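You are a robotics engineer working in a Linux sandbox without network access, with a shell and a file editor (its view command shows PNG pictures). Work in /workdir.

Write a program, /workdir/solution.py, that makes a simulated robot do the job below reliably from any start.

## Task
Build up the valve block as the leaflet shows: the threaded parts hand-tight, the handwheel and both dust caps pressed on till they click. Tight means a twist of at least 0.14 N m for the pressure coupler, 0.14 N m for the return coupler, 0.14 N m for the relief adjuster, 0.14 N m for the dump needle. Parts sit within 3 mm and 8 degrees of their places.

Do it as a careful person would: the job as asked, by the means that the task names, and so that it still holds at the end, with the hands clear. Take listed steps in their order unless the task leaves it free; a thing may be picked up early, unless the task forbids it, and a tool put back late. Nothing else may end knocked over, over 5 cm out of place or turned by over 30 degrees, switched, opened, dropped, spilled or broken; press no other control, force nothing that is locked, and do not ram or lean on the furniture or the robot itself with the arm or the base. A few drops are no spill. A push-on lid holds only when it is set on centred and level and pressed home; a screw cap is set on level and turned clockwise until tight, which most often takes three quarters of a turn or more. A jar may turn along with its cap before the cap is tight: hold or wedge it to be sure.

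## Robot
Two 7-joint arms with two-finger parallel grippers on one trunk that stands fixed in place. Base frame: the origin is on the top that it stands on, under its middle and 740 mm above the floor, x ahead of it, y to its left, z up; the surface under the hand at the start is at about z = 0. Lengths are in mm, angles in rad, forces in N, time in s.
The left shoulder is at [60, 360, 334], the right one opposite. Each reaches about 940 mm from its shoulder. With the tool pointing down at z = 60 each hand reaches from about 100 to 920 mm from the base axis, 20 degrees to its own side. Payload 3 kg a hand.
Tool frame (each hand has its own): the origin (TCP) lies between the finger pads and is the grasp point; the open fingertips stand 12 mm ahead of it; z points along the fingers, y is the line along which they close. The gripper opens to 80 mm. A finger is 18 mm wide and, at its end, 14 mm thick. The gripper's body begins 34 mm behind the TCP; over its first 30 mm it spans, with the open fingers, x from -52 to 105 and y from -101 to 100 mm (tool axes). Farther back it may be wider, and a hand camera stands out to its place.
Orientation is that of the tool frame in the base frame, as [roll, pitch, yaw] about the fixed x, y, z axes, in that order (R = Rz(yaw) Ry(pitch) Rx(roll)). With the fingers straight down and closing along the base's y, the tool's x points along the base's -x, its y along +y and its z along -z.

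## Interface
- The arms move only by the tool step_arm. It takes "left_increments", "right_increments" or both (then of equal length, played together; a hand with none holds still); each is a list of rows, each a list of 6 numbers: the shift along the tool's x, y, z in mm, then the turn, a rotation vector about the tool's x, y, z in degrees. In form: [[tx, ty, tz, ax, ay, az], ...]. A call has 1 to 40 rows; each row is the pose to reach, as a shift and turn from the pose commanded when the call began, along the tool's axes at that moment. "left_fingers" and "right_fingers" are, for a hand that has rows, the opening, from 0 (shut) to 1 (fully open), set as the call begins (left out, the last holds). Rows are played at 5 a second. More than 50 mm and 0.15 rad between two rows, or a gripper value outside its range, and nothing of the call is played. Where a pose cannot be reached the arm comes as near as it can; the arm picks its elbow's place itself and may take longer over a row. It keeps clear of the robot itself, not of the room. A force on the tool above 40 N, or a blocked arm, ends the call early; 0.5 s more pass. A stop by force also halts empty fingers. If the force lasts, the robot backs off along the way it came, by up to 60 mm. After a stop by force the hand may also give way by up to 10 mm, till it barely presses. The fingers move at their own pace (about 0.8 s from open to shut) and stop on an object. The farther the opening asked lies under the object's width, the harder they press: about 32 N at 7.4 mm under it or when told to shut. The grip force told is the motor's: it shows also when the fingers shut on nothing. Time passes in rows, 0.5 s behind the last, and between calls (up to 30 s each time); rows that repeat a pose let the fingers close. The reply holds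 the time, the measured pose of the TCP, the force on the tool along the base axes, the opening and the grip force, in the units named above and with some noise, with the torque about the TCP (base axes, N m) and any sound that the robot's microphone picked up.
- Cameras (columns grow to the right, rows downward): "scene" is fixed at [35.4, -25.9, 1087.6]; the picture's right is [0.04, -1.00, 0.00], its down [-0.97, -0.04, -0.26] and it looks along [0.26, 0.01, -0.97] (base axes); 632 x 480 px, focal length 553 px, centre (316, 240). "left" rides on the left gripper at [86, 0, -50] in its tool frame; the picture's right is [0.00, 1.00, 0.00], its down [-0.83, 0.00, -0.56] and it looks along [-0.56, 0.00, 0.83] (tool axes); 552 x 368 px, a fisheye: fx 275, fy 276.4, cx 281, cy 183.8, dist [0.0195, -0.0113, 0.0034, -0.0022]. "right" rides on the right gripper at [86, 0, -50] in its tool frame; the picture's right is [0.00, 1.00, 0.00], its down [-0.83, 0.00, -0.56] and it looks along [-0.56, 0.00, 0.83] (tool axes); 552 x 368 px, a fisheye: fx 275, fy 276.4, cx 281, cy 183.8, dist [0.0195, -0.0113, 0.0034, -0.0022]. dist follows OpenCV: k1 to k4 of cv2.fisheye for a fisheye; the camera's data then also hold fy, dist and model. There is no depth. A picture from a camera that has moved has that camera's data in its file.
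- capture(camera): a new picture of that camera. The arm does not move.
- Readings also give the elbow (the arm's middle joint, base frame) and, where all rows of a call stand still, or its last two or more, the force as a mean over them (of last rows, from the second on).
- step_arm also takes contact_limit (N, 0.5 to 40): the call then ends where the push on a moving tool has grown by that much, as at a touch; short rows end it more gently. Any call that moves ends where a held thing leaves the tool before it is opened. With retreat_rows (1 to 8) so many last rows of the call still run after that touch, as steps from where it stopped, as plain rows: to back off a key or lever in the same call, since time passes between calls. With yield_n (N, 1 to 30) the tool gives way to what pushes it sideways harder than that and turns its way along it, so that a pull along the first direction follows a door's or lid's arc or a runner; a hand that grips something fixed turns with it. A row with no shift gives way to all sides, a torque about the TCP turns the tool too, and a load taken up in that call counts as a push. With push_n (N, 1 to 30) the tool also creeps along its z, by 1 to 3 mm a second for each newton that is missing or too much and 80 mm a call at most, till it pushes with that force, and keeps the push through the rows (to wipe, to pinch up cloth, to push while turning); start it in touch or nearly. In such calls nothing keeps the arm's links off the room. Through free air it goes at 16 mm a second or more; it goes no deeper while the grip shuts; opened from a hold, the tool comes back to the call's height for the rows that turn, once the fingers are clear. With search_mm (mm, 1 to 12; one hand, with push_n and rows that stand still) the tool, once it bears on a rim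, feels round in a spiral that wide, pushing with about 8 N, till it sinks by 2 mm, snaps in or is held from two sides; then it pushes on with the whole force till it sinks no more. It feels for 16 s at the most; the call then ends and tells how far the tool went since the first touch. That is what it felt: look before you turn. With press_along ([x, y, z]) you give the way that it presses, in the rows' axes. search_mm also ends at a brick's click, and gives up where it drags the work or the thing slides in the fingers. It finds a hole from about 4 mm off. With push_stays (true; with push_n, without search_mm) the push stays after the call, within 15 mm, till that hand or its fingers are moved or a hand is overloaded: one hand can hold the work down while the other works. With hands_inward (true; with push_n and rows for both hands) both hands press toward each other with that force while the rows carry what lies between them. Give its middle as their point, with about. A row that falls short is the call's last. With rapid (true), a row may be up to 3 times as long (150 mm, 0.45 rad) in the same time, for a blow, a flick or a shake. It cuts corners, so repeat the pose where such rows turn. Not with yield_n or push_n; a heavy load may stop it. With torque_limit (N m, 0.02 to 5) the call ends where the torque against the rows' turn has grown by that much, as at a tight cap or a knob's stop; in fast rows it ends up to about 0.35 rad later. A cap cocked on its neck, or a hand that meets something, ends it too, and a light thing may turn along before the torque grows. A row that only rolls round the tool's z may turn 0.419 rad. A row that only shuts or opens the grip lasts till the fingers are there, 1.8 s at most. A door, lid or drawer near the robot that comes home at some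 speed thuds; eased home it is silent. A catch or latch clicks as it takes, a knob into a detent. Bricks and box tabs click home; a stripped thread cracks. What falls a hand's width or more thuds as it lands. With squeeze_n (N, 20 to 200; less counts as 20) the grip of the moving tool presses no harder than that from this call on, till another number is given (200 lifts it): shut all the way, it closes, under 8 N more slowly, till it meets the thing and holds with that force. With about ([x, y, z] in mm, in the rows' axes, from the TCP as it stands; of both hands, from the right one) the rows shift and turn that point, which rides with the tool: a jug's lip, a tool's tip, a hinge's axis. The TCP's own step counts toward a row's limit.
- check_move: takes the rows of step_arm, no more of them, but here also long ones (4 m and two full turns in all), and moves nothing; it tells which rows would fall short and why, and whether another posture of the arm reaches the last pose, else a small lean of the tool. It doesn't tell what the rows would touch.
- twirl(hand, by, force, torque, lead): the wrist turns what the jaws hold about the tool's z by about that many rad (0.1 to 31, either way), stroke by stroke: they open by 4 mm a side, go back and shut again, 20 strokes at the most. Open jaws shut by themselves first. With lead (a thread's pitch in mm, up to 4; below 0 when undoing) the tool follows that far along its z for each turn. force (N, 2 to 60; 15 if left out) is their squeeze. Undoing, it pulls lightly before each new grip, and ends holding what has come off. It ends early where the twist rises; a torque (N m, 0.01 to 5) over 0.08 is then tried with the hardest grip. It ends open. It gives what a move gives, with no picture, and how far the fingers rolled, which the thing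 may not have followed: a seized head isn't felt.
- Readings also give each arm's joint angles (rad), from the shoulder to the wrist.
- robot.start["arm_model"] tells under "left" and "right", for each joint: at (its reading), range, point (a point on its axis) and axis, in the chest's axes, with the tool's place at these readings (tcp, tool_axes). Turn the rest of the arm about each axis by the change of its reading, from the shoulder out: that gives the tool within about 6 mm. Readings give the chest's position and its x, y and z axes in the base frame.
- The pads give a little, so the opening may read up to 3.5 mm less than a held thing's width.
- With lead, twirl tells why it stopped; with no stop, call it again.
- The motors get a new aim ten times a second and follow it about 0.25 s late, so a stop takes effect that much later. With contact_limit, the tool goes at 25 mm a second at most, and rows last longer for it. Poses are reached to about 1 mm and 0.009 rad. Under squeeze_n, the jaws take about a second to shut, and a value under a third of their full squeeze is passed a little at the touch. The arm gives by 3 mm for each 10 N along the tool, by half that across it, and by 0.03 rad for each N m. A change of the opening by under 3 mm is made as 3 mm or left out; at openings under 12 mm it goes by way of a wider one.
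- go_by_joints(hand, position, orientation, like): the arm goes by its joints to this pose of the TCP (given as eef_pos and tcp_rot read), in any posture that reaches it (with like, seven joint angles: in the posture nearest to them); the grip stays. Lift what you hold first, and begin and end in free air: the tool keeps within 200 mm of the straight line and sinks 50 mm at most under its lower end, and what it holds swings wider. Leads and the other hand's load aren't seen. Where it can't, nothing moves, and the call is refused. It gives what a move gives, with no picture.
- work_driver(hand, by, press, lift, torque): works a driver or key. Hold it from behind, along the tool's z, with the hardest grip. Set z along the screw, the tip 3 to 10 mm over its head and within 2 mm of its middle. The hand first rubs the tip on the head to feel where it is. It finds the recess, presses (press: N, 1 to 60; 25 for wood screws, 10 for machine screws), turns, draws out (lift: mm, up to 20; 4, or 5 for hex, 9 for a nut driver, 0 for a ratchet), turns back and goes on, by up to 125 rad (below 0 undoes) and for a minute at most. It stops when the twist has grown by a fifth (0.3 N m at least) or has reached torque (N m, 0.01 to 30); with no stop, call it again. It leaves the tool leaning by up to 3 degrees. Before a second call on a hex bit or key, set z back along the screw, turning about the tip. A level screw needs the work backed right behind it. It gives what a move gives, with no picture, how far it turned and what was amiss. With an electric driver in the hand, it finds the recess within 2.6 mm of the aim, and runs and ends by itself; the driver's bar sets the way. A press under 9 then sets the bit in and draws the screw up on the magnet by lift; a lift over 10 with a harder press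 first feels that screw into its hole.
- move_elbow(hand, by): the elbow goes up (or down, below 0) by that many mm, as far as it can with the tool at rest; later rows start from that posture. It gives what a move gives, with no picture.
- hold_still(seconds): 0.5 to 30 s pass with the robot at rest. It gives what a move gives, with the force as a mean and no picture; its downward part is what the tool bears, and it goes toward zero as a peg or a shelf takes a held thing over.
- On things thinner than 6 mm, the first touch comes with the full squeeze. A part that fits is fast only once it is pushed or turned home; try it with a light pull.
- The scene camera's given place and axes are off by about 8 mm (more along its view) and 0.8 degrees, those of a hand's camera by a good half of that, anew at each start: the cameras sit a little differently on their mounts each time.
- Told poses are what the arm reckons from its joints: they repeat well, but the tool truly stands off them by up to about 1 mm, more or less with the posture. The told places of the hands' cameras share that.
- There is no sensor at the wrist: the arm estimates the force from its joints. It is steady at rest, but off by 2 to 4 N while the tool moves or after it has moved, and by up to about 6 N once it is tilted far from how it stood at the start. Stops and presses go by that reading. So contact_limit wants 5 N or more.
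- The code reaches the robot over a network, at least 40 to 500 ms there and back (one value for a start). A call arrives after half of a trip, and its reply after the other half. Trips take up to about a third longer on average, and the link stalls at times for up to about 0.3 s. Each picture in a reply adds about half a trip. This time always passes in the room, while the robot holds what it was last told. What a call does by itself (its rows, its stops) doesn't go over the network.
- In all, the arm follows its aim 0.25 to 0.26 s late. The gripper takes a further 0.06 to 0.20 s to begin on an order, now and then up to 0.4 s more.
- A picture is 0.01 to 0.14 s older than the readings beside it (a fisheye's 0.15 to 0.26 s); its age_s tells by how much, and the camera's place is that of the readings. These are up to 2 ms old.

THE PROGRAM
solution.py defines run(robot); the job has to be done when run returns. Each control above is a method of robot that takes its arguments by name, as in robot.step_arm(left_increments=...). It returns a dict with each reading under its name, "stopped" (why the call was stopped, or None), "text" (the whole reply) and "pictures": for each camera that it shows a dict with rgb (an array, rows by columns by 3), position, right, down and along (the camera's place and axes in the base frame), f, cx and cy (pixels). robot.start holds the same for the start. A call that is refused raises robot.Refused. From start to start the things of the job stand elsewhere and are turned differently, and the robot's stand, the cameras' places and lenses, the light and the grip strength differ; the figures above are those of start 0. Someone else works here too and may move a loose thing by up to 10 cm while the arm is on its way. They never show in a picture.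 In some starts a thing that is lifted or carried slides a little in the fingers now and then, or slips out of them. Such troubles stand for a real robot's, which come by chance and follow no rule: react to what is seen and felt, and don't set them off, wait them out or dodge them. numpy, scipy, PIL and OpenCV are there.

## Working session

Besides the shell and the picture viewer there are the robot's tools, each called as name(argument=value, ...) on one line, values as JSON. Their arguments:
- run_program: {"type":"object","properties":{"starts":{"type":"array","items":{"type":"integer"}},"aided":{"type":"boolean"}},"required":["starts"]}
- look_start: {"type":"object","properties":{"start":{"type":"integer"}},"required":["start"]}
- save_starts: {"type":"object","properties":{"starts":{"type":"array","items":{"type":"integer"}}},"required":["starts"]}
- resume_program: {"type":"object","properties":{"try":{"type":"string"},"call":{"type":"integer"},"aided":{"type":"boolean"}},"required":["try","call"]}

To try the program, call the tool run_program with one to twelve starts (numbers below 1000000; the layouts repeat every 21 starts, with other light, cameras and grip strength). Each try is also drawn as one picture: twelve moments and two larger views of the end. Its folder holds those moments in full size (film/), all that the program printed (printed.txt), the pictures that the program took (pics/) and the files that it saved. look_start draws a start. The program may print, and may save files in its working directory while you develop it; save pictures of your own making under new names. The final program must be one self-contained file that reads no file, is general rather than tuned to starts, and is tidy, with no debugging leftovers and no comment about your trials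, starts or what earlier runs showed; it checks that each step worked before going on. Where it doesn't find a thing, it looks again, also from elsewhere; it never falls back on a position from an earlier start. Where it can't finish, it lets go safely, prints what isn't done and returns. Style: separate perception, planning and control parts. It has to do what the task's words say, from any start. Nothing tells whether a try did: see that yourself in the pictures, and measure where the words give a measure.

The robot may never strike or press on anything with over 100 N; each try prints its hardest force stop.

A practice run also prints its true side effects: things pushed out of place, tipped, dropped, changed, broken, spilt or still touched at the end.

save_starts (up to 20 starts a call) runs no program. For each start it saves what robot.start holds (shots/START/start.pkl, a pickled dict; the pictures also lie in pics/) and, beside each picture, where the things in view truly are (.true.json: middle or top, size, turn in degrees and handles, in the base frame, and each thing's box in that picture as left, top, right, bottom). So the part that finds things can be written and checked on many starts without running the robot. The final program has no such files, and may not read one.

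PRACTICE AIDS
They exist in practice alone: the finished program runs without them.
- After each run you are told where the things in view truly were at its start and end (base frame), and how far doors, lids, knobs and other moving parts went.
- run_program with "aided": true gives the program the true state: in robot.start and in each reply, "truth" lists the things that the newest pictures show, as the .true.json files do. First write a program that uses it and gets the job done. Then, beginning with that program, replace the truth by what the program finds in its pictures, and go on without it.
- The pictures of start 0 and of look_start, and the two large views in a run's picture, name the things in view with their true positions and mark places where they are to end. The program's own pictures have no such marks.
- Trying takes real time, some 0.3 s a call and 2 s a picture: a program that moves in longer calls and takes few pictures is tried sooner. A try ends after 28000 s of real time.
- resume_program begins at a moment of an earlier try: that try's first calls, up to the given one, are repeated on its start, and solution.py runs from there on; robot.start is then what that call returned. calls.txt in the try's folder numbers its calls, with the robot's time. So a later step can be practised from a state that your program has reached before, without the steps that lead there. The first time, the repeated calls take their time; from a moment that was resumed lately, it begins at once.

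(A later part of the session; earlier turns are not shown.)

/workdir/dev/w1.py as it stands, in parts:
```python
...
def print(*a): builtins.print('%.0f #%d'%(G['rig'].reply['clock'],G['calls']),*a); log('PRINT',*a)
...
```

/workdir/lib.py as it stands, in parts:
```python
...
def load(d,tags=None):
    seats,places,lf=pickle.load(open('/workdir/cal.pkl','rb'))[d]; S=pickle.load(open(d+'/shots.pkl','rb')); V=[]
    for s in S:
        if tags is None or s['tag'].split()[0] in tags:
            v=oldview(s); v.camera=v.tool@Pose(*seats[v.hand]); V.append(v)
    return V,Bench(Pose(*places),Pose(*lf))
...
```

```bash
cd /workdir && for s in 9 10 17 19 20 14; do echo "== $s"; grep -n "GAUGE" runs/020_start$s/log.txt | tail -7 | cut -c1-150; done; grep -n -A28 "===== pressure dust cap" runs/020_start10/log.txt | tail -48 | cut -c1-200
```

```text
== 9
281:  981.1 #486 GAUGE pressure coupler at P 51.1 home 50.5 true ([51.0, 116.0], 0, [0.1, 0.3])
333: 1204.1 #555 GAUGE return coupler at T 51.1 home 50.5 true ([51.0, 106.0], 0, [0.2, 0.3])
386: 1437.1 #630 GAUGE relief adjuster at RELIEF 51.1 home 51 true ([51.0, 88.0], 0, [0.1, 0.3])
536: 2104.0 #820 GAUGE dump needle at DUMP 43.2 home 42 true ([42.0, 98.0], 0, [0.2, 0.3])
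570: 2204.2 #865 GAUGE dump handwheel at DUMP 87.1 home 86 true ([86.0, 103.0], 0, [0.2, 0.3])
598: 2291.8 #909 GAUGE pressure dust cap at P 110.3 home 110 true ([110.0, 128.0], 0, [0.1, 0.3])
626: 2382.4 #953 GAUGE return dust cap at T 90.3 home 88.5 true ([90.0, 113.0], 0, [0.2, 0.3])
== 10
266:  885.7 #503 GAUGE pressure coupler at P 50.4 home 50.5 true ([51.0, 116.0], 0, [-0.1, -0.1])
338: 1160.8 #607 GAUGE return coupler at T 50.3 home 50.5 true ([51.0, 106.0], 0, [-0.1, -0.1])
391: 1376.3 #679 GAUGE relief adjuster at RELIEF 50.6 home 51 true ([51.0, 88.0], 0, [-0.1, -0.1])
473: 1655.3 #776 GAUGE dump needle at DUMP 42.5 home 42 true ([42.0, 98.0], 0, [-0.1, -0.1])
512: 1758.4 #831 GAUGE dump handwheel at DUMP 86.6 home 86 true ([86.0, 103.0], 0, [-0.1, -0.1])
540: 1842.3 #878 GAUGE pressure dust cap at P 108.7 home 110 true ([108.0, 126.0], 0, [-0.1, -0.1])
568: 1922.2 #922 GAUGE return dust cap at T 88.4 home 88.5 true ([88.0, 111.0], 0, [-0.1, -0.1])
== 17
276:  924.0 #528 GAUGE pressure coupler at P 50.4 home 50.5 true ([51.0, 116.0], 0, [-0.2, 0.0])
341: 1135.3 #604 GAUGE return coupler at T 50.3 home 50.5 true ([51.0, 106.0], 0, [-0.2, 0.0])
394: 1324.5 #671 GAUGE relief adjuster at RELIEF 50.5 home 51 true ([51.0, 88.0], 0, [-0.2, 0.0])
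471: 1588.6 #763 GAUGE dump needle at DUMP 42.5 home 42 true ([42.0, 98.0], 0, [-0.2, 0.0])
499: 1677.2 #810 GAUGE dump handwheel at DUMP 86.4 home 86 true ([86.0, 103.0], 0, [-0.2, 0.0])
527: 1737.0 #851 GAUGE pressure dust cap at P 109.8 home 110 true ([110.0, 128.0], 0, [-0.2, 0.0])
555: 1794.2 #886 GAUGE return dust cap at T 88.6 home 88.5 true ([88.0, 111.0], 0, [-0.2, 0.0])
== 19
252:  865.2 #469 GAUGE pressure coupler at P 50.2 home 50.5 true ([51.0, 116.0], 0, [0.1, -0.3])
307: 1078.3 #540 GAUGE return coupler at T 50.4 home 50.5 true ([51.0, 106.0], 0, [0.2, -0.3])
370: 1320.3 #621 GAUGE relief adjuster at RELIEF 50.3 home 51 true ([51.0, 88.0], 0, [0.1, -0.3])
447: 1586.5 #711 GAUGE dump needle at DUMP 42.3 home 42 true ([42.0, 98.0], 0, [0.2, -0.3])
475: 1643.2 #748 GAUGE dump handwheel at DUMP 86.3 home 86 true ([86.0, 103.0], 0, [0.2, -0.3])
503: 1703.9 #787 GAUGE pressure dust cap at P 109.6 home 110 true ([110.0, 128.0], 0, [0.1, -0.3])
531: 1790.2 #832 GAUGE return dust cap at T 89.4 home 88.5 true ([90.0, 113.0], 0, [0.2, -0.3])
== 20
263: 1112.1 #515 GAUGE pressure coupler at P 50.7 home 50.5 true ([51.0, 116.0], 0, [0.3, -0.2])
318: 1324.7 #581 GAUGE return coupler at T 50.7 home 50.5 true ([51.0, 106.0], 0, [0.2, -0.2])
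382: 1588.3 #665 GAUGE relief adjuster at RELIEF 50.9 home 51 true ([51.0, 88.0], 0, [0.3, -0.1])
481: 2065.5 #775 GAUGE dump needle at DUMP 42.8 home 42 true ([42.0, 98.0], 0, [0.2, -0.1])
509: 2161.0 #821 GAUGE dump handwheel at DUMP 86.8 home 86 true ([86.0, 103.0], 0, [0.2, -0.1])
537: 2223.5 #856 GAUGE pressure dust cap at P 110.1 home 110 true ([110.0, 128.0], 0, [0.3, -0.2])
565: 2312.5 #901 GAUGE return dust cap at T 89.9 home 88.5 true ([90.0, 113.0], 0, [0.2, -0.2])
== 14
271:  838.1 #490 GAUGE pressure coupler at P 50.5 home 50.5 true ([51.0, 116.0], 0, [-0.1, 0.2])
344: 1080.3 #587 GAUGE return coupler at T 50.6 home 50.5 true ([51.0, 106.0], 0, [-0.1, 0.2])
399: 1275.9 #654 GAUGE relief adjuster at RELIEF 50.7 home 51 true ([51.0, 88.0], 0, [-0.1, 0.2])
482: 1569.3 #754 GAUGE dump needle at DUMP 42.6 home 42 true ([42.0, 98.0], 0, [-0.1, 0.2])
510: 1656.0 #801 GAUGE dump handwheel at DUMP 86.9 home 86 true ([86.0, 103.0], 0, [-0.1, 0.2])
538: 1714.7 #841 GAUGE pressure dust cap at P 110.0 home 110 true ([110.0, 128.0], 0, [-0.1, 0.2])
566: 1775.2 #878 GAUGE return dust cap at T 90.0 home 88.5 true ([90.0, 113.0], 0, [-0.1, 0.2])
515- 1776.8 #842 inspect pressure dust cap c[ 166.1 -528.3    9. ] tilt0.0 m0.86 s2004 ERR[0.1 0.7 0. ] ttilt0
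516- 1776.8 #842 plan ('right', 'pitch 25>25', 'w30.4 o51.0 cost 1.7 0.5 tot 5.1', 'to', [318.0, -144.0, 128.0]) cpu 88
517- 1789.3 #847     step_arm right [ 178.5 -535.9   46.1] yaw150 w 51.1 F [-0.8, -0.6, -1.0] M [0.05, 0.13, -0.1]   
518- 1790.4 #849 confirm pressure dust cap c[ 166.1 -528.9    9. ] tilt0.0 m0.85 s3106 ERR[-0.   0.2 -0. ] ttilt0
519- 1791.7 #850     step_arm right [ 176.5 -535.    41.5] yaw150 w 51.1 F [-1.0, -1.5, -1.7] M [0.3, -0.05, -0.14]   
520- 1792.5 #851     step_arm right [ 174.6 -533.8   35.5] yaw150 w 51.1 F [-0.8, -0.8, -1.5] M [0.24, 0.04, -0.08]   
521- 1794.2 #852     step_arm right [ 166.2 -529.    15.1] yaw150 w 51.1 F [-1.1, -0.3, -0.8] M [-0.04, 0.13, 0.07]   
522- 1794.2 #852 LOWERED short 0.0 miss [-0.2 -0.1 -0. ]
523- 1795.4 #853     step_arm right [ 166.1 -529.    15. ] yaw150 w 29.0 F [-1.1, -0.4, -0.6] M [-0.04, 0.14, 0.05]   
524- 1798.0 #854     step_arm right [ 200.7 -549.   102.9] yaw150 w 29.0 F [0.1, -2.5, -2.3] M [0.06, 0.09, 0.0]   
525- 1798.0 #854 insert
526- 1804.5 #859     step_arm right [ 317.8 -144.2  149.7] yaw-150 w 29.0 F [0.8, 0.3, -1.5] M [-0.08, 0.06, 0.17]   
527- 1805.6 #861 HELD right pressure dust cap c[ 317.9 -144.2  143.7] tilt0.1 m0.00 s0 ERR[ 0.1 -0.1  0.3] ttilt0 pitch 25 drift [-0.2  0.1 -0.1] yaw -150
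528- 1806.7 #862     step_arm right [ 317.8 -144.2  144.6] yaw-150 w 29.0 F [1.8, 0.5, -0.6] M [-0.01, 0.27, 0.0]   
529- 1807.5 #863     step_arm right [ 319.1 -143.2  138. ] yaw-150 w 29.0 F [0.5, 0.4, -0.8] M [-0.07, 0.19, -0.08]   
530- 1809.5 #864     step_arm right [ 317.7 -143.6  128.4] yaw-150 w 29.0 F [0.5, -0.9, 0.1] M [0.21, 0.01, -0.08]   
531- 1809.5 #864 LOWERED short 0.2 miss [0.4 0.3 0. ]
532- 1810.6 #865     step_arm right [ 317.6 -143.6  128.4] yaw-150 w 43.0 F [0.1, -0.8, 0.3] M [0.19, 0.0, -0.08]   
533- 1812.0 #866     step_arm right [ 318.  -144.3  161.1] yaw-150 w 43.0 F [-0.1, 0.1, -1.2] M [-0.1, 0.24, -0.17]   
534: 1812.0 #866 ===== pressure dust cap at P
535- 1812.0 #866 gauge
536- 1828.5 #873     step_arm left [ 317.6 -144.   174. ] yaw60 w 0.0 F [0.9, -1.6, -0.7] M [0.2, 0.1, -0.06]   
537- 1834.2 #874     step_arm left [ 317.9 -144.4  140. ] yaw60 w 0.0 F [0.6, 0.3, -0.7] M [-0.07, -0.03, 0.08]  stopped in row 25 (left hand): contact 
538- 1839.5 #875     step_arm left [ 318.3 -144.3  138.7] yaw60 w 0.0 F [-1.3, 5.6, 20.5] M [-0.05, -0.03, 0.09] {'heard': 'snap'}  
539- 1841.1 #876     step_arm left [ 318.  -143.5  173.5] yaw60 w 0.0 F [-0.9, 0.3, 1.5] M [0.12, -0.22, 0.11]   
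540- 1842.3 #878 GAUGE pressure dust cap at P 108.7 home 110 true ([108.0, 126.0], 0, [-0.1, -0.1])
541- 1842.3 #878 ===== return dust cap at T
542- 1855.9 #882     step_arm right [ 458.8 -348.3   97.7] yaw-177 w 80.1 F [0.8, 0.7, -1.4] M [-0.12, 0.12, 0.14]   
543- 1864.0 #889 inspect return dust cap c[ 424.1 -337.5   11.5] tilt0.0 m0.86 s1985 ERR[ 0.1 -0.5 -0.5] ttilt0
544- 1864.0 #889 plan ('right', 'pitch 0>0', 'w26.6 o46.6 cost 0.0 2.4 tot 3.6', 'to', [318.0, -216.0, 108.0]) cpu 91
545- 1868.1 #892     step_arm right [ 423.6 -337.9   50.5] yaw-45 w 46.9 F [-0.3, -1.8, -0.5] M [0.09, -0.12, -0.01]   
546- 1869.2 #894 confirm return dust cap c[ 423.8 -337.5   11.5] tilt0.0 m0.87 s3049 ERR[0.2 0.5 0.5] ttilt0
547- 1870.4 #895     step_arm right [ 424.1 -338.    45.9] yaw-45 w 46.9 F [1.1, -0.7, -0.9] M [0.18, 0.14, 0.06]   
548- 1871.3 #896     step_arm right [ 423.1 -337.4   39.3] yaw-45 w 46.9 F [-0.6, 0.0, -1.5] M [0.03, -0.04, 0.07]   
549- 1872.9 #897     step_arm right [ 424.  -337.3   16.7] yaw-45 w 46.9 F [-0.9, -1.6, 0.0] M [0.31, -0.18, 0.04]   
550- 1872.9 #897 LOWERED short -0.3 miss [ 0.  -0.3  0.3]
551- 1874.2 #898     step_arm right [ 423.8 -337.3   16.7] yaw-45 w 24.1 F [-0.9, -1.6, -0.2] M [0.31, -0.18, 0.02]   
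552- 1876.6 #899     step_arm right [ 423.9 -337.6  100. ] yaw-45 w 24.1 F [-1.1, -0.4, 0.0] M [0.18, -0.1, 0.1]   
553- 1876.6 #899 insert
554- 1879.8 #902     step_arm right [ 318.2 -216.4  142.1] yaw-45 w 24.1 F [0.4, -1.8, -0.7] M [0.18, 0.09, 0.13]   
555- 1880.9 #904 HELD right return dust cap c[ 318.2 -216.4  136.6] tilt0.1 m0.00 s0 ERR[0.4 0.2 0.4] ttilt0 pitch 0 drift [ 0.  -0.1 -0. ] yaw -45
556- 1882.0 #905     step_arm right [ 318.1 -216.2  136.7] yaw-45 w 24.1 F [0.5, -1.3, -0.9] M [0.15, 0.06, 0.09]   
557- 1882.8 #906     step_arm right [ 318.8 -215.2  129.1] yaw-45 w 24.1 F [-0.7, -0.5, 0.2] M [0.13, -0.09, 0.05]   
558- 1886.3 #907     step_arm right [ 317.9 -215.9  109.1] yaw-45 w 24.1 F [1.1, -1.0, -1.0] M [0.24, 0.09, 0.09]   
559- 1886.3 #907 LOWERED short 0.6 miss [-0.1  0.3 -0.6]
560- 1887.3 #908     step_arm right [ 317.8 -215.9  109.1] yaw-45 w 38.1 F [1.0, -1.0, -1.1] M [0.24, 0.08, 0.07]   
561- 1888.7 #909     step_arm right [ 317.7 -215.7  144.4] yaw-45 w 38.1 F [0.0, -0.5, -0.9] M [0.12, 0.14, 0.06]   
562- 1888.7 #909 ===== return dust cap at T
```

```bash
cd /workdir && grep -n -B16 -A22 "did not close" runs/020_start9/log.txt | cut -c1-200; echo; grep -n -B12 -A14 "all the way down" runs/020_start14/log.txt | cut -c1-200
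```

```text
384- 1434.1 #627     step_arm left [ 211.8 -193.7  101.1] yaw15 w 0.0 F [-2.0, -1.5, 2.0] M [0.19, -0.18, 0.14]  stopped in row 26 (left hand): contact 
385- 1435.7 #628     step_arm left [ 211.8 -193.6  134.9] yaw15 w 0.0 F [-1.4, -2.0, 0.1] M [0.16, -0.19, -0.02]   
386- 1437.1 #630 GAUGE relief adjuster at RELIEF 51.1 home 51 true ([51.0, 88.0], 0, [0.1, 0.3])
387- 1437.1 #630 ===== dump needle at DUMP
388- 1452.9 #636     step_arm right [  50.9 -612.4   97.5] yaw109 w 80.0 F [-2.0, -1.2, -0.6] M [0.32, -0.07, 0.25]   
389- 1464.4 #643 inspect dump needle c[  50.7 -578.7   28. ] tilt0.0 m0.42 s1131 ERR[0.7 1.3 0. ] ttilt0
390- 1464.4 #643 plan ('right', 'pitch 45>45', 'w16.0 o34.4 cost 6.8 2.5 tot 10.4', 'to', [208.0, -268.0, 90.0]) cpu 120
391- 1504.2 #648     step_arm right [  50.9 -613.1   81.5] yaw90 w 34.5 F [-0.6, 1.8, -1.2] M [0.29, -0.22, 0.47]   
392- 1505.5 #650 confirm dump needle c[  50.7 -579.    28. ] tilt0.0 m0.45 s1652 ERR[0.7 0.7 0.7] ttilt0
393- 1507.3 #651     step_arm right [  49.8 -609.7   77.9] yaw90 w 34.5 F [-1.9, -0.3, -0.7] M [0.44, -0.29, 0.38]   
394- 1508.3 #652     step_arm right [  51.1 -604.6   73.3] yaw90 w 34.5 F [-2.3, -1.3, -0.1] M [0.48, -0.16, 0.3]   
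395- 1511.0 #653     step_arm right [  51.4 -575.2   43.8] yaw90 w 34.5 F [-1.2, -0.4, 0.7] M [0.43, -0.04, 0.31]   
396- 1511.0 #653 LOWERED short 0.7 miss [ 0.1  0.7 -0.7]
397- 1512.2 #654     step_arm right [  51.2 -575.    43.3] yaw90 w 0.0 F [-0.9, 0.0, 0.7] M [0.3, -0.08, 0.24]   
398- 1513.6 #655     step_arm right [  51.1 -574.7   43.4] yaw90 w 33.9 F [-0.9, 0.1, 0.8] M [0.3, -0.07, 0.26]   
399- 1516.9 #656     step_arm right [  51.  -652.5  121.2] yaw90 w 33.9 F [-0.5, 1.9, -0.8] M [0.39, -0.01, 0.31]   
400: 1516.9 #656 PRINT dump needle at DUMP: the fingers did not close on the dump needle as they should
401- 1516.9 #656 ===== dump needle at DUMP
402- 1522.4 #659     step_arm right [  51.4 -660.7   98.1] yaw138 w 79.8 F [-2.3, 1.0, -0.6] M [0.01, -0.23, 0.1]   
403- 1527.2 #664 inspect None
404- 1552.6 #680 searched dump needle ['dump needle c[  59.1 -636.7   12. ] tilt90.0 m0.43 s2250 ERR[-0.9  0.3  0. ] ttilt90']
405- 1568.0 #688 inspect dump needle c[  59.1 -636.7   12. ] tilt90.0 m0.45 s1516 ERR[-0.9  0.3  0. ] ttilt90
406- 1568.0 #688 plan ('right', 'pitch 45>45', 'w16.0 o34.4 cost 2.9 2.0 tot 6.5', 'to', [215.0, -266.0, 97.0]) cpu 135
407- 1586.9 #692     step_arm right [   0.6 -632.4   51. ] yaw-3 w 33.9 F [0.6, -0.8, -0.1] M [0.31, -0.21, 0.11]   
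408- 1588.2 #694 confirm dump needle c[  58.8 -636.7   12. ] tilt90.0 m0.45 s2244 ERR[-0.9 -0.2 -0.9] ttilt90
409- 1589.9 #695     step_arm right [   3.9 -633.6   47.5] yaw-3 w 33.9 F [0.0, -0.5, 1.8] M [0.29, -0.06, 0.14]   
410- 1590.9 #696     step_arm right [   8.8 -633.9   43.3] yaw-3 w 33.9 F [-1.0, -0.3, 1.5] M [0.29, -0.15, 0.14]   
411- 1593.4 #697     step_arm right [  36.7 -635.7   15.1] yaw-3 w 33.9 F [-2.5, -0.5, 0.6] M [0.24, -0.34, -0.08]   
412- 1593.4 #697 LOWERED short 0.1 miss [ 0.   0.  -0.1]
413- 1594.6 #698     step_arm right [  36.6 -635.6   15.2] yaw-3 w 14.8 F [-2.3, -0.5, 0.9] M [0.24, -0.33, -0.06]   
414- 1597.9 #699     step_arm right [ -42.4 -630.2   94.7] yaw-3 w 14.8 F [0.2, -2.9, -2.7] M [0.59, -0.25, 0.23]   
415- 1597.9 #699 insert
416- 1608.1 #704     step_arm right [ 214.7 -265.7  128.3] yaw15 w 14.8 F [1.8, -1.9, 1.3] M [0.19, -0.22, -0.05]   
417- 1609.4 #706 HELD right dump needle c[ 211.7 -266.4  106.2] tilt0.1 m0.00 s0 ERR[-1.8  0.3 -1.3] ttilt1 pitch 45 drift [-0.2 -0.1 -0.1] yaw 15
418- 1610.9 #707     step_arm right [ 214.9 -265.5  123.1] yaw15 w 14.8 F [1.5, -0.5, 2.0] M [0.16, -0.28, 0.23]   
419- 1612.0 #708     step_arm right [ 214.5 -265.6  116.4] yaw15 w 14.8 F [-0.4, -0.4, 0.6] M [0.18, -0.32, 0.36]   
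420- 1615.3 #709     step_arm right [ 214.6 -265.4  100.3] yaw15 w 14.8 F [0.4, -0.4, 1.2] M [0.18, -0.07, 0.27]  stopped in row 12 (right hand): contact 
421- 1615.3 #709 LOWERED short 3.1 miss [-2.2 -0.  -2.2]
422- 1617.0 #710     step_arm right [ 214.1 -265.5  116.3] yaw15 w 14.8 F [-0.4, -0.1, 0.3] M [0.15, -0.29, 0.41]   

275-  866.8 #505 plan ('left', 'pitch 25>25', 'w24.0 o43.6 cost 2.3 0.8 tot 6.3', 'to', [318.0, -116.0, 95.0]) cpu 62
276-  875.7 #509 CHECK SHORT left [ 168.1 -284.6   39. ] [-0.4 -0.  -0.9] left hand would fall short: row 5, 6 (row 5: the arm would meet the robot's body; short by 4.0 mm and 0.0 rad; no clear postur
277-  875.7 #509 plan ('left', 'pitch 25>25', 'w24.0 o43.6 cost 2.3 0.7 tot 5.6', 'to', [318.0, -116.0, 95.0]) cpu 63
278-  877.6 #511 CHECK SHORT left [ 168.1 -284.6   39. ] [-0.4 -0.1 -0.9] left hand would fall short: row 6 (row 6: the arm would meet the robot's body; short by 11.0 mm and 0.0 rad; no clear posture 
279-  877.6 #511 plan ('left', 'pitch 25>25', 'w24.0 o43.6 cost 2.3 0.7 tot 5.9', 'to', [318.0, -116.0, 95.0]) cpu 64
280-  881.0 #514     step_arm left [ 185.8 -274.2   84.1] yaw30 w 43.8 F [-1.4, -1.4, -1.1] M [0.49, -0.03, 0.18]   
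281-  882.1 #516 confirm return coupler c[ 167.2 -284.9   28. ] tilt0.0 m0.28 s1218 ERR[-1.   0.4  0.5] ttilt0
282-  883.4 #517     step_arm left [ 183.9 -275.    79.8] yaw30 w 43.8 F [-1.2, -1.1, -0.2] M [0.27, -0.14, 0.24]   
283-  884.2 #518     step_arm left [ 181.3 -277.4   73.5] yaw30 w 43.8 F [-1.7, 0.0, -1.4] M [0.13, 0.11, 0.25]   
284-  886.4 #519     step_arm left [ 168.6 -283.6   43.1] yaw30 w 43.8 F [-0.5, -0.9, 0.0] M [0.31, -0.01, -0.07]   OUT OF REACH
285-  886.4 #519 LOWERED short 4.5 miss [-0.1 -0.4 -4.5]
286-  889.0 #520     step_arm left [ 202.7 -264.5  124.9] yaw30 w 43.8 F [-1.8, -1.3, -0.9] M [0.18, -0.26, -0.11]   
287:  889.0 #520 PRINT return coupler at T: the hand did not get all the way down to the return coupler
288-  889.0 #520 ===== return coupler at T
289-  892.0 #522     step_arm left [ 181.5 -277.1  142.7] yaw18 w 79.9 F [-0.3, -0.8, -0.3] M [0.15, -0.1, 0.19]   
290-  897.0 #528 inspect return coupler c[ 167.3 -284.2   28. ] tilt0.0 m0.40 s1512 ERR[-0.7 -0.2  0. ] ttilt0
291-  897.0 #528 plan ('left', 'pitch 15>15', 'w18.0 o36.7 cost 3.8 0.7 tot 7.9', 'to', [318.0, -116.0, 109.0]) cpu 68
292-  901.8 #530 CHECK SHORT left [ 167.3 -284.2   53. ] [-0.1 -0.2 -1. ] left hand would fall short: row 4, 5, 6 (row 4: the arm would meet the robot's body; short by 19.0 mm and 0.0 rad; no clear po
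293-  901.8 #530 plan ('left', 'pitch 25>25', 'w24.0 o43.6 cost 4.3 0.7 tot 7.6', 'to', [317.0, -111.0, 92.0]) cpu 71
294-  908.4 #533     step_arm left [ 191.1 -270.2   83.8] yaw30 w 43.8 F [-1.6, -0.5, -1.0] M [0.27, -0.04, 0.31]   
295-  909.5 #535 confirm return coupler c[ 167.3 -284.2   28. ] tilt0.0 m0.33 s1666 ERR[-0.6 -0.2  0.3] ttilt0
296-  910.7 #536     step_arm left [ 189.1 -271.7   79.6] yaw30 w 43.8 F [-1.7, -0.9, -0.7] M [0.4, -0.16, 0.34]   
297-  911.5 #537     step_arm left [ 187.  -272.5   73.9] yaw30 w 43.8 F [-1.3, -0.7, -0.8] M [0.25, -0.07, 0.18]   
298-  913.9 #538     step_arm left [ 172.2 -281.5   35.8] yaw30 w 43.8 F [-0.2, 0.1, -1.2] M [0.18, 0.16, 0.29]   
299-  913.9 #538 LOWERED short -0.6 miss [0.4 0.1 0.6]
300-  915.0 #539     step_arm left [ 172.3 -281.6   35.9] yaw30 w 26.4 F [0.0, -0.9, -0.5] M [0.23, 0.12, 0.27]   
301-  917.4 #540     step_arm left [ 204.5 -262.5  117.2] yaw30 w 26.4 F [-0.9, -0.3, -1.1] M [0.18, -0.16, -0.01]   
```

```bash
cd /workdir && for s in 9 17 19 20 14; do echo "== $s"; grep -n -A7 "^.\{0,14\} gauge$" runs/020_start$s/log.txt | grep -B1 -A1 "snap" | grep step_arm | cut -c1-170; done; cat lib.py | head -40; ls runs/019_start9; sed -n 1,12p runs/019_start9/printed.txt | cut -c1-250
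```

```text
== 9
567- 2194.6 #861     step_arm left [ 212.1 -266.8  117.6] yaw60 w 0.0 F [-1.6, -1.9, 1.8] M [0.26, -0.15, 0.09]  stopped in row 26 (left hand): contact 
568- 2201.0 #862     step_arm left [ 211.9 -266.9  116.1] yaw60 w 0.0 F [-5.8, 6.6, 25.9] M [0.49, -0.14, 0.11] {'heard': 'snap'}  
569- 2202.9 #863     step_arm left [ 212.  -265.7  148.5] yaw60 w 0.0 F [-1.2, -1.1, -0.3] M [0.25, -0.18, 0.15]   
594- 2276.8 #904     step_arm left [ 268.2 -194.4  173.7] yaw90 w 0.0 F [-2.4, -1.0, 0.1] M [0.05, -0.15, 0.02]   
595- 2283.0 #905     step_arm left [ 269.2 -194.3  140.5] yaw90 w 0.0 F [-1.4, -0.6, 2.8] M [0.11, -0.15, 0.08] {'heard': 'snap'} stopped in row 27 (left hand): contact 
596- 2288.7 #906     step_arm left [ 269.1 -194.1  140.3] yaw90 w 0.0 F [-2.3, 7.4, 26.8] M [0.32, -0.08, 0.07]   
622- 2367.0 #948     step_arm left [ 268.2 -265.9  157.3] yaw45 w 0.0 F [-1.8, -1.0, -0.4] M [0.05, -0.15, -0.04]   
623- 2373.0 #949     step_arm left [ 267.9 -267.   125.7] yaw45 w 0.0 F [-2.2, 0.3, 1.6] M [-0.06, -0.24, 0.08] {'heard': 'snap'} stopped in row 26 (left hand): contact 
624- 2379.2 #950     step_arm left [ 268.7 -267.3  125.3] yaw45 w 0.0 F [-3.5, 9.5, 26.7] M [0.14, -0.22, 0.06]   
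== 17
496- 1670.5 #806     step_arm left [ 263.5 -115.8  116.8] yaw30 w 0.0 F [0.4, -1.3, 0.1] M [0.15, -0.01, -0.02]  stopped in row 26 (left hand): contact 
497- 1674.6 #807     step_arm left [ 263.2 -115.7  115.4] yaw30 w 0.0 F [0.7, -1.1, -0.1] M [-0.03, 0.1, -0.04] {'heard': 'snap'} stopped in row 18 (left hand): contact 
498- 1676.1 #808     step_arm left [ 262.7 -115.4  148.9] yaw30 w 0.0 F [0.2, -0.6, 0.1] M [-0.01, 0.0, -0.1]   
523- 1725.6 #846     step_arm right [318.4 -43.9 174.5] yaw30 w 0.0 F [-0.2, -0.6, 0.5] M [0.32, 0.02, -0.05]   
524- 1731.3 #847     step_arm right [318.6 -43.6 139.8] yaw30 w 0.0 F [-0.2, 0.7, 3.1] M [0.15, -0.03, 0.11] {'heard': 'snap'} stopped in row 26 (right hand): contact 
525- 1734.5 #848     step_arm right [318.6 -43.1 139.8] yaw30 w 0.0 F [-1.0, 0.8, 2.3] M [0.13, 0.05, 0.11]  stopped in row 13 (right hand): contact 
551- 1782.5 #881     step_arm right [ 318.1 -115.8  157.6] yaw165 w 0.0 F [-0.4, -0.8, 0.6] M [0.12, -0.15, 0.01]   
552- 1788.1 #882     step_arm right [ 318.8 -115.3  124.1] yaw165 w 0.0 F [0.1, -0.2, 0.1] M [0.3, 0.01, -0.06] {'heard': 'snap'} stopped in row 25 (right hand): contact 
553- 1791.7 #883     step_arm right [ 319.1 -115.6  123.6] yaw165 w 0.0 F [-0.1, 0.1, 2.4] M [0.1, 0.04, 0.03]  stopped in row 15 (right hand): contact 
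== 19
472- 1634.8 #744     step_arm left [ 261.8 -216.1  116.7] yaw30 w 0.0 F [0.1, 0.4, 1.0] M [0.08, 0.01, 0.09]  stopped in row 25 (left hand): contact 
473- 1640.4 #745     step_arm left [ 261.8 -215.9  115.3] yaw30 w 0.0 F [-1.1, -0.6, 1.9] M [0.24, -0.09, 0.02] {'heard': 'snap'} stopped in row 25 (left hand): contact 
474- 1642.0 #746     step_arm left [ 261.9 -215.5  149.3] yaw30 w 0.0 F [-1.5, 0.0, -0.6] M [0.06, -0.18, -0.18]   
499- 1689.4 #782     step_arm left [ 318.2 -143.9  173.6] yaw75 w 0.0 F [-1.0, 0.9, 1.0] M [0.0, -0.19, -0.03]   
500- 1695.8 #783     step_arm left [ 317.7 -144.2  139.5] yaw75 w 0.0 F [-1.3, 0.0, 0.5] M [0.02, -0.19, 0.14] {'heard': 'snap'} stopped in row 28 (left hand): contact 
501- 1700.9 #784     step_arm left [ 318.7 -143.9  139.6] yaw75 w 0.0 F [-3.1, 7.6, 21.5] M [0.15, -0.16, 0.14]   
527- 1775.5 #827     step_arm left [ 317.5 -215.8  157.6] yaw30 w 0.0 F [-0.8, 0.1, 0.1] M [0.11, -0.08, -0.01]   
528- 1781.5 #828     step_arm left [ 318.2 -216.4  124.6] yaw30 w 0.0 F [-0.7, -0.6, 1.3] M [0.12, -0.1, 0.04] {'heard': 'snap'} stopped in row 26 (left hand): contact 
529- 1787.2 #829     step_arm left [ 318.4 -216.6  124.4] yaw30 w 0.0 F [-2.2, 5.9, 25.2] M [0.27, -0.08, 0.0]   
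== 20
506- 2152.5 #817     step_arm right [261.4  84.2 117.2] yaw-45 w 0.0 F [-0.1, 0.8, -0.2] M [-0.23, 0.02, -0.08]  stopped in row 23 (right hand): contact 
507- 2157.8 #818     step_arm right [261.7  84.3 115.8] yaw-45 w 0.0 F [0.5, 0.7, 0.4] M [-0.18, 0.16, -0.04] {'heard': 'snap'} stopped in row 22 (right hand): contact 
508- 2159.6 #819     step_arm right [261.3  83.6 148.6] yaw-45 w 0.0 F [0.0, 1.4, -0.7] M [-0.17, -0.05, -0.12]   
533- 2208.2 #851     step_arm right [317.5 156.7 173.7] yaw-105 w 0.0 F [0.3, 0.7, 0.7] M [-0.11, 0.05, -0.07]   
534- 2214.5 #852     step_arm right [317.5 156.5 140.1] yaw-105 w 0.0 F [-0.3, 1.4, 1.5] M [-0.28, -0.04, -0.11] {'heard': 'snap'} stopped in row 26 (right hand): contact
535- 2220.3 #853     step_arm right [317.8 156.3 140.1] yaw-105 w 0.0 F [-1.3, 2.8, -0.2] M [-0.38, -0.12, -0.09]  stopped in row 23 (right hand): contact 
561- 2298.5 #896     step_arm left [317.5  83.8 157.5] yaw150 w 0.0 F [0.4, -0.3, -0.2] M [0.08, 0.04, 0.02]   
562- 2304.5 #897     step_arm left [318.4  84.1 124.7] yaw150 w 0.0 F [-2.6, 0.8, 1.7] M [-0.01, -0.21, 0.01] {'heard': 'snap'} stopped in row 25 (left hand): contact 
563- 2309.2 #898     step_arm left [317.8  83.8 124.9] yaw150 w 0.0 F [-0.9, 1.0, 4.1] M [0.1, -0.08, -0.06]  stopped in row 19 (left hand): contact 
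== 14
507- 1647.7 #797     step_arm left [ 263.3 -115.6  117. ] yaw45 w 0.0 F [-0.8, -0.9, 1.1] M [0.05, -0.02, 0.3]  stopped in row 24 (left hand): contact 
508- 1653.3 #798     step_arm left [ 263.  -115.8  115.9] yaw45 w 0.0 F [-0.5, -2.3, 0.8] M [0.32, 0.02, 0.15] {'heard': 'snap'} stopped in row 25 (left hand): contact 
509- 1654.9 #799     step_arm left [ 262.4 -115.7  148.9] yaw45 w 0.0 F [0.6, -2.3, 0.5] M [0.23, -0.1, 0.03]   
534- 1702.4 #836     step_arm right [318.3 -44.  173.7] yaw45 w 0.0 F [-0.1, -1.5, -1.8] M [0.17, -0.27, -0.06]   
535- 1708.1 #837     step_arm right [318.  -43.6 140. ] yaw45 w 0.0 F [1.1, -1.6, -0.2] M [0.21, 0.1, -0.02] {'heard': 'snap'} stopped in row 26 (right hand): contact 
536- 1712.1 #838     step_arm right [318.2 -43.5 140. ] yaw45 w 0.0 F [1.3, -0.7, 0.2] M [0.13, 0.01, -0.09]  stopped in row 17 (right hand): contact 
562- 1762.1 #873     step_arm right [ 318.2 -116.5  157. ] yaw-165 w 0.0 F [0.7, -3.4, 0.3] M [0.45, 0.01, -0.05]   
563- 1767.5 #874     step_arm right [ 318.7 -115.9  125. ] yaw-165 w 0.0 F [0.2, -2.5, 3.0] M [0.26, -0.1, 0.02] {'heard': 'snap'} stopped in row 24 (right hand): contact
564- 1772.7 #875     step_arm right [ 318.9 -115.6  125. ] yaw-165 w 0.0 F [-1.4, -2.7, 2.4] M [0.37, -0.24, 0.03]  stopped in row 23 (right hand): contact 
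import pickle,time,sys,glob,json,os
for f in sorted(glob.glob('/workdir/src/[0-4]*.py')): exec(compile(open(f).read(),f,'exec'))
np.set_printoptions(precision=2,suppress=True,linewidth=200)
L=pickle.load(open('/workdir/layouts.pkl','rb'))
START=pickle.load(open('/workdir/shots/0/start.pkl','rb'))
def block_of(layout):
    b=[x for x in L[layout%21] if 'board' in x['name']][0]; return np.array(b['centre'][:2])+[0,235 if 'coup' in b['name'] else -235]
def toolpose(now,h): return Pose(np.array(now[h+'_eef_pos'],float),Rotation.from_euler('xyz',now[h+'_tcp_rot']).as_matrix())
def oldview(s):
    v=View(s['hand'],s,toolpose(s['now'],s['hand']),CAMERA,s['now'][s['hand']+'_width']); v.tag=s['tag']; v.truth=s['truth']; v.width=s['now'][s['hand']+'_width']; v.raw=s['rgb']
    return v
def draw(v,items,k=2,box=None):
    im=cv2.resize(v.raw[...,::-1],None,fx=k,fy=k,interpolation=cv2.INTER_CUBIC)
    for pts,col in items:
        for u in (v.project(pts)+0.5)*k-0.5:
            if np.abs(u).max()<9000: cv2.circle(im,(int(round(u[0])),int(round(u[1]))),0 if k<3 else 1,col,-1)
    return im
def sheet(ims,cols,name='v/a.png'):
    H=max(i.shape[0] for i in ims); W=max(i.shape[1] for i in ims)
    ims=[cv2.copyMakeBorder(i,0,H-i.shape[0],0,W-i.shape[1],0) for i in ims]
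    while len(ims)%cols: ims.append(ims[0]*0)
    cv2.imwrite(name,np.vstack([np.hstack(ims[i:i+cols]) for i in range(0,len(ims),cols)]))
def edges(s,step=1.5):
    pts=[]
    if s.rounding==s.half[0]:
        a=np.radians(np.arange(0,360,10))
        for z in (-1,1): pts.append(s.pose.apply(np.c_[np.cos(a)*s.half[0],np.sin(a)*s.half[0],0*a+z*s.half[2]]))
    else:
        for ax in range(3):
            for u,v in grid((-1,1),(-1,1)):
                q=np.zeros((int(2*s.half[ax]/step)+2,3)); q[:,ax]=np.linspace(-1,1,len(q)); q[:,(ax+1)%3]=u; q[:,(ax+2)%3]=v; pts.append(s.pose.apply(q*s.half))
    return np.vstack(pts)
def load(d,tags=None):
    seats,places,lf=pickle.load(open('/workdir/cal.pkl','rb'))[d]; S=pickle.load(open(d+'/shots.pkl','rb')); V=[]
    for s in S:
        if tags is None or s['tag'].split()[0] in tags:
            v=oldview(s); v.camera=v.tool@Pose(*seats[v.hand]); V.append(v)
    return V,Bench(Pose(*places),Pose(*lf))
def crop(v,P,half,size,items=(),up=UP):
    """perspective crop about P, half mm wide, with `up` upward"""
calls.txt
checks.pkl
film
film.png
pics
printed.txt
solution.py
left 0 the robot refused: it found no way there; nothing moved
no site right -75
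405
```

View /workdir/runs/020_start10/film.png

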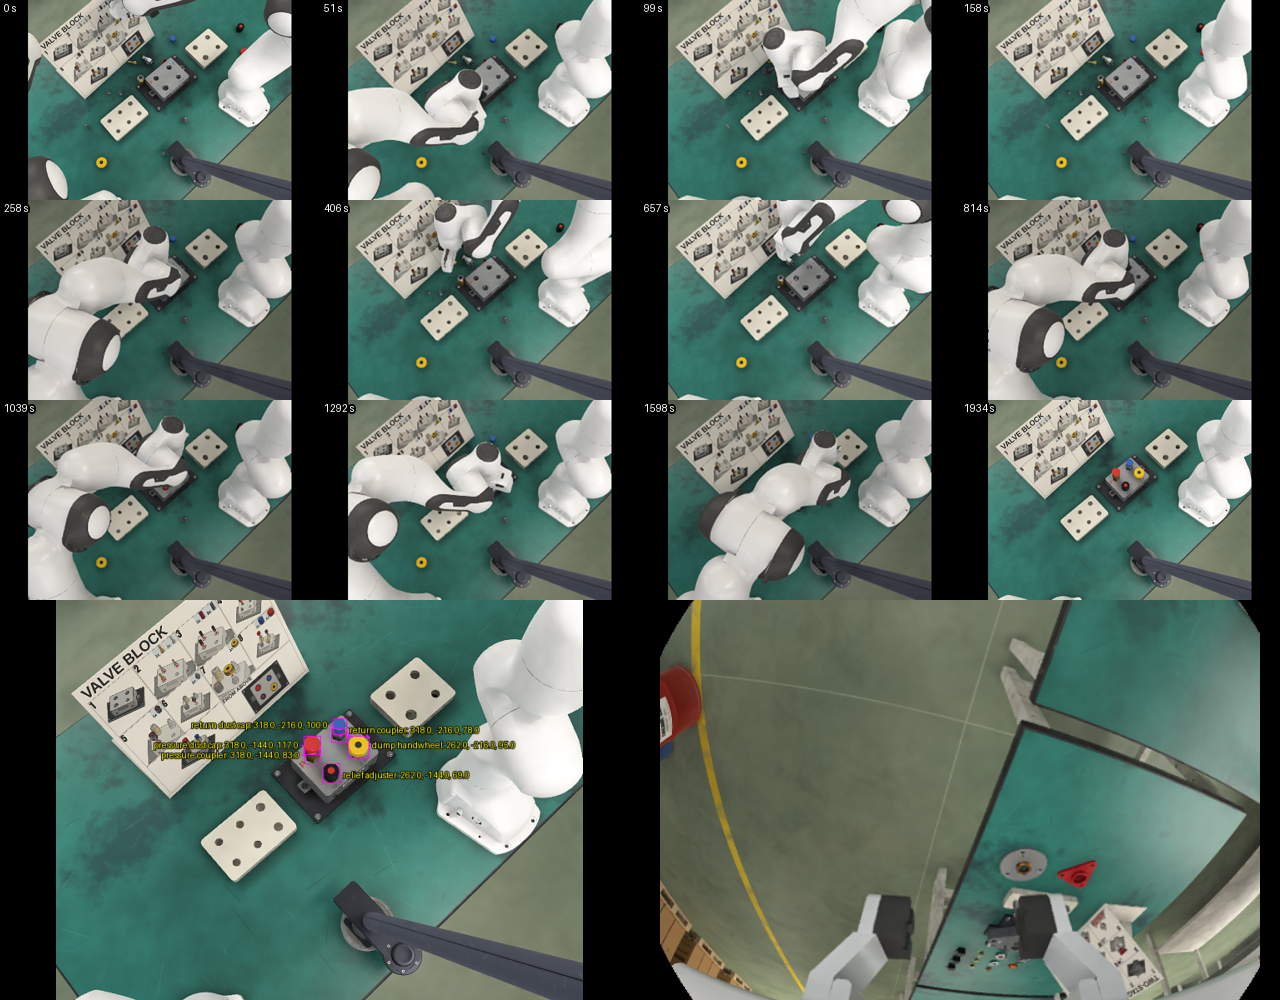

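```bash
cd /workdir && ls shots/0/pics start0/pics; python - <<'E'
import json,glob
for f in glob.glob('shots/0/pics/*.true.json')[:1]:
    d=json.load(open(f)); print(json.dumps(d)[:1500])
E
python - <<'E'
import pickle
for s in (10,9,17,14):
    M=pickle.load(open(f'/workdir/runs/020_start{s}/meta.pkl','rb'))
    for m in M[-1:]:
        for t in m['truth']:
            if 'cap' in t['name'] or 'wheel' in t['name']: print(s,t)
E
```

```text
shots/0/pics:
000_left.json
000_left.png
000_left.true.json
000_right.json
000_right.png
000_right.true.json
000_scene.json
000_scene.png
000_scene.true.json

start0/pics:
000_left.json
000_left.png
000_right.json
000_right.png
000_scene.json
000_scene.png
{"time_s": 0.0, "things": [{"name": "check poppet", "centre": [424.0, 314.0, 21.0], "size": [14.0, 14.0, 42.0], "yaw": -2.0, "tilt": 0, "foot_top_z": [0.0, 42.0], "box": [155, 174, 165, 185]}, {"name": "check spring", "centre": [391.0, 259.0, 16.0], "size": [14.0, 14.0, 32.0], "yaw": 79.0, "tilt": 0, "foot_top_z": [0.0, 32.0], "box": [180, 190, 189, 201]}, {"name": "check poppet", "centre": [437.0, 181.0, 21.0], "size": [14.0, 14.0, 42.0], "yaw": 113.0, "tilt": 0, "foot_top_z": [0.0, 42.0], "box": [220, 171, 228, 182]}, {"name": "check spring", "centre": [161.0, -33.0, 16.0], "size": [14.0, 14.0, 32.0], "yaw": -72.0, "tilt": 0, "foot_top_z": [0.0, 32.0], "box": [317, 310, 324, 318]}, {"name": "relief poppet", "centre": [190.0, 76.0, 21.0], "size": [17.0, 17.0, 42.0], "yaw": 13.0, "tilt": 0, "foot_top_z": [0.0, 42.0], "box": [261, 293, 270, 302]}, {"name": "relief spring", "centre": [235.0, -189.0, 26.0], "size": [17.0, 17.0, 32.0], "yaw": 8.0, "tilt": 0, "foot_top_z": [10.0, 42.0], "box": [396, 275, 406, 285]}, {"name": "pressure coupler", "centre": [331.0, -434.0, 33.0], "size":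 [30.0, 31.0, 66.0], "yaw": -158.0, "tilt": 0, "foot_top_z": [0.0, 66.0], "box": [513, 228, 536, 248]}, {"name": "return coupler", "centre": [362.0, -494.0, 28.0], "size": [27.0, 31.0, 56.0], "yaw": 168.0, "tilt": 0, "foot_top_z": [0.0, 56.0], "box": [541, 218, 562, 235]}, {"name": "relief adjuster", "centre": [212.0, -446.0, 19.0], "size": [32.0, 32.0, 38.0], "yaw": 11.0, "tilt": 0, "foot_top_z": [0.
10 {'name': 'pressure dust cap', 'centre': [318.0, -144.0, 117.0], 'size': [30.0, 30.0, 18.0], 'yaw': 12.0, 'tilt': 0, 'foot_top_z': [108.0, 126.0]}
10 {'name': 'return dust cap', 'centre': [318.0, -216.0, 100.0], 'size': [25.0, 25.0, 23.0], 'yaw': -53.0, 'tilt': 0, 'foot_top_z': [88.0, 111.0]}
10 {'name': 'dump handwheel', 'centre': [262.0, -216.0, 95.0], 'size': [40.0, 40.0, 17.0], 'yaw': 102.0, 'tilt': 0, 'foot_top_z': [86.0, 103.0]}
9 {'name': 'pressure dust cap', 'centre': [268.0, -194.0, 119.0], 'size': [30.0, 30.0, 18.0], 'yaw': 38.0, 'tilt': 0, 'foot_top_z': [110.0, 128.0]}
9 {'name': 'return dust cap', 'centre': [268.0, -266.0, 101.0], 'size': [25.0, 25.0, 23.0], 'yaw': 36.0, 'tilt': 0, 'foot_top_z': [90.0, 113.0]}
9 {'name': 'dump handwheel', 'centre': [212.0, -266.0, 95.0], 'size': [40.0, 40.0, 17.0], 'yaw': -121.0, 'tilt': 0, 'foot_top_z': [86.0, 103.0]}
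17 {'name': 'pressure dust cap', 'centre': [318.0, -44.0, 119.0], 'size': [30.0, 30.0, 18.0], 'yaw': -112.0, 'tilt': 0, 'foot_top_z': [110.0, 128.0]}
17 {'name': 'return dust cap', 'centre': [318.0, -116.0, 100.0], 'size': [25.0, 25.0, 23.0], 'yaw': -134.0, 'tilt': 0, 'foot_top_z': [88.0, 111.0]}
17 {'name': 'dump handwheel', 'centre': [262.0, -116.0, 95.0], 'size': [40.0, 40.0, 17.0], 'yaw': -172.0, 'tilt': 0, 'foot_top_z': [86.0, 103.0]}
14 {'name': 'pressure dust cap', 'centre': [318.0, -44.0, 119.0], 'size': [30.0, 30.0, 18.0], 'yaw': 156.0, 'tilt': 0, 'foot_top_z': [110.0, 128.0]}
14 {'name': 'return dust cap', 'centre': [318.0, -116.0, 101.0], 'size': [25.0, 25.0, 23.0], 'yaw': 101.0, 'tilt': 0, 'foot_top_z': [90.0, 113.0]}
14 {'name': 'dump handwheel', 'centre': [262.0, -116.0, 95.0], 'size': [40.0, 40.0, 17.0], 'yaw': -44.0, 'tilt': 0, 'foot_top_z': [86.0, 103.0]}
```

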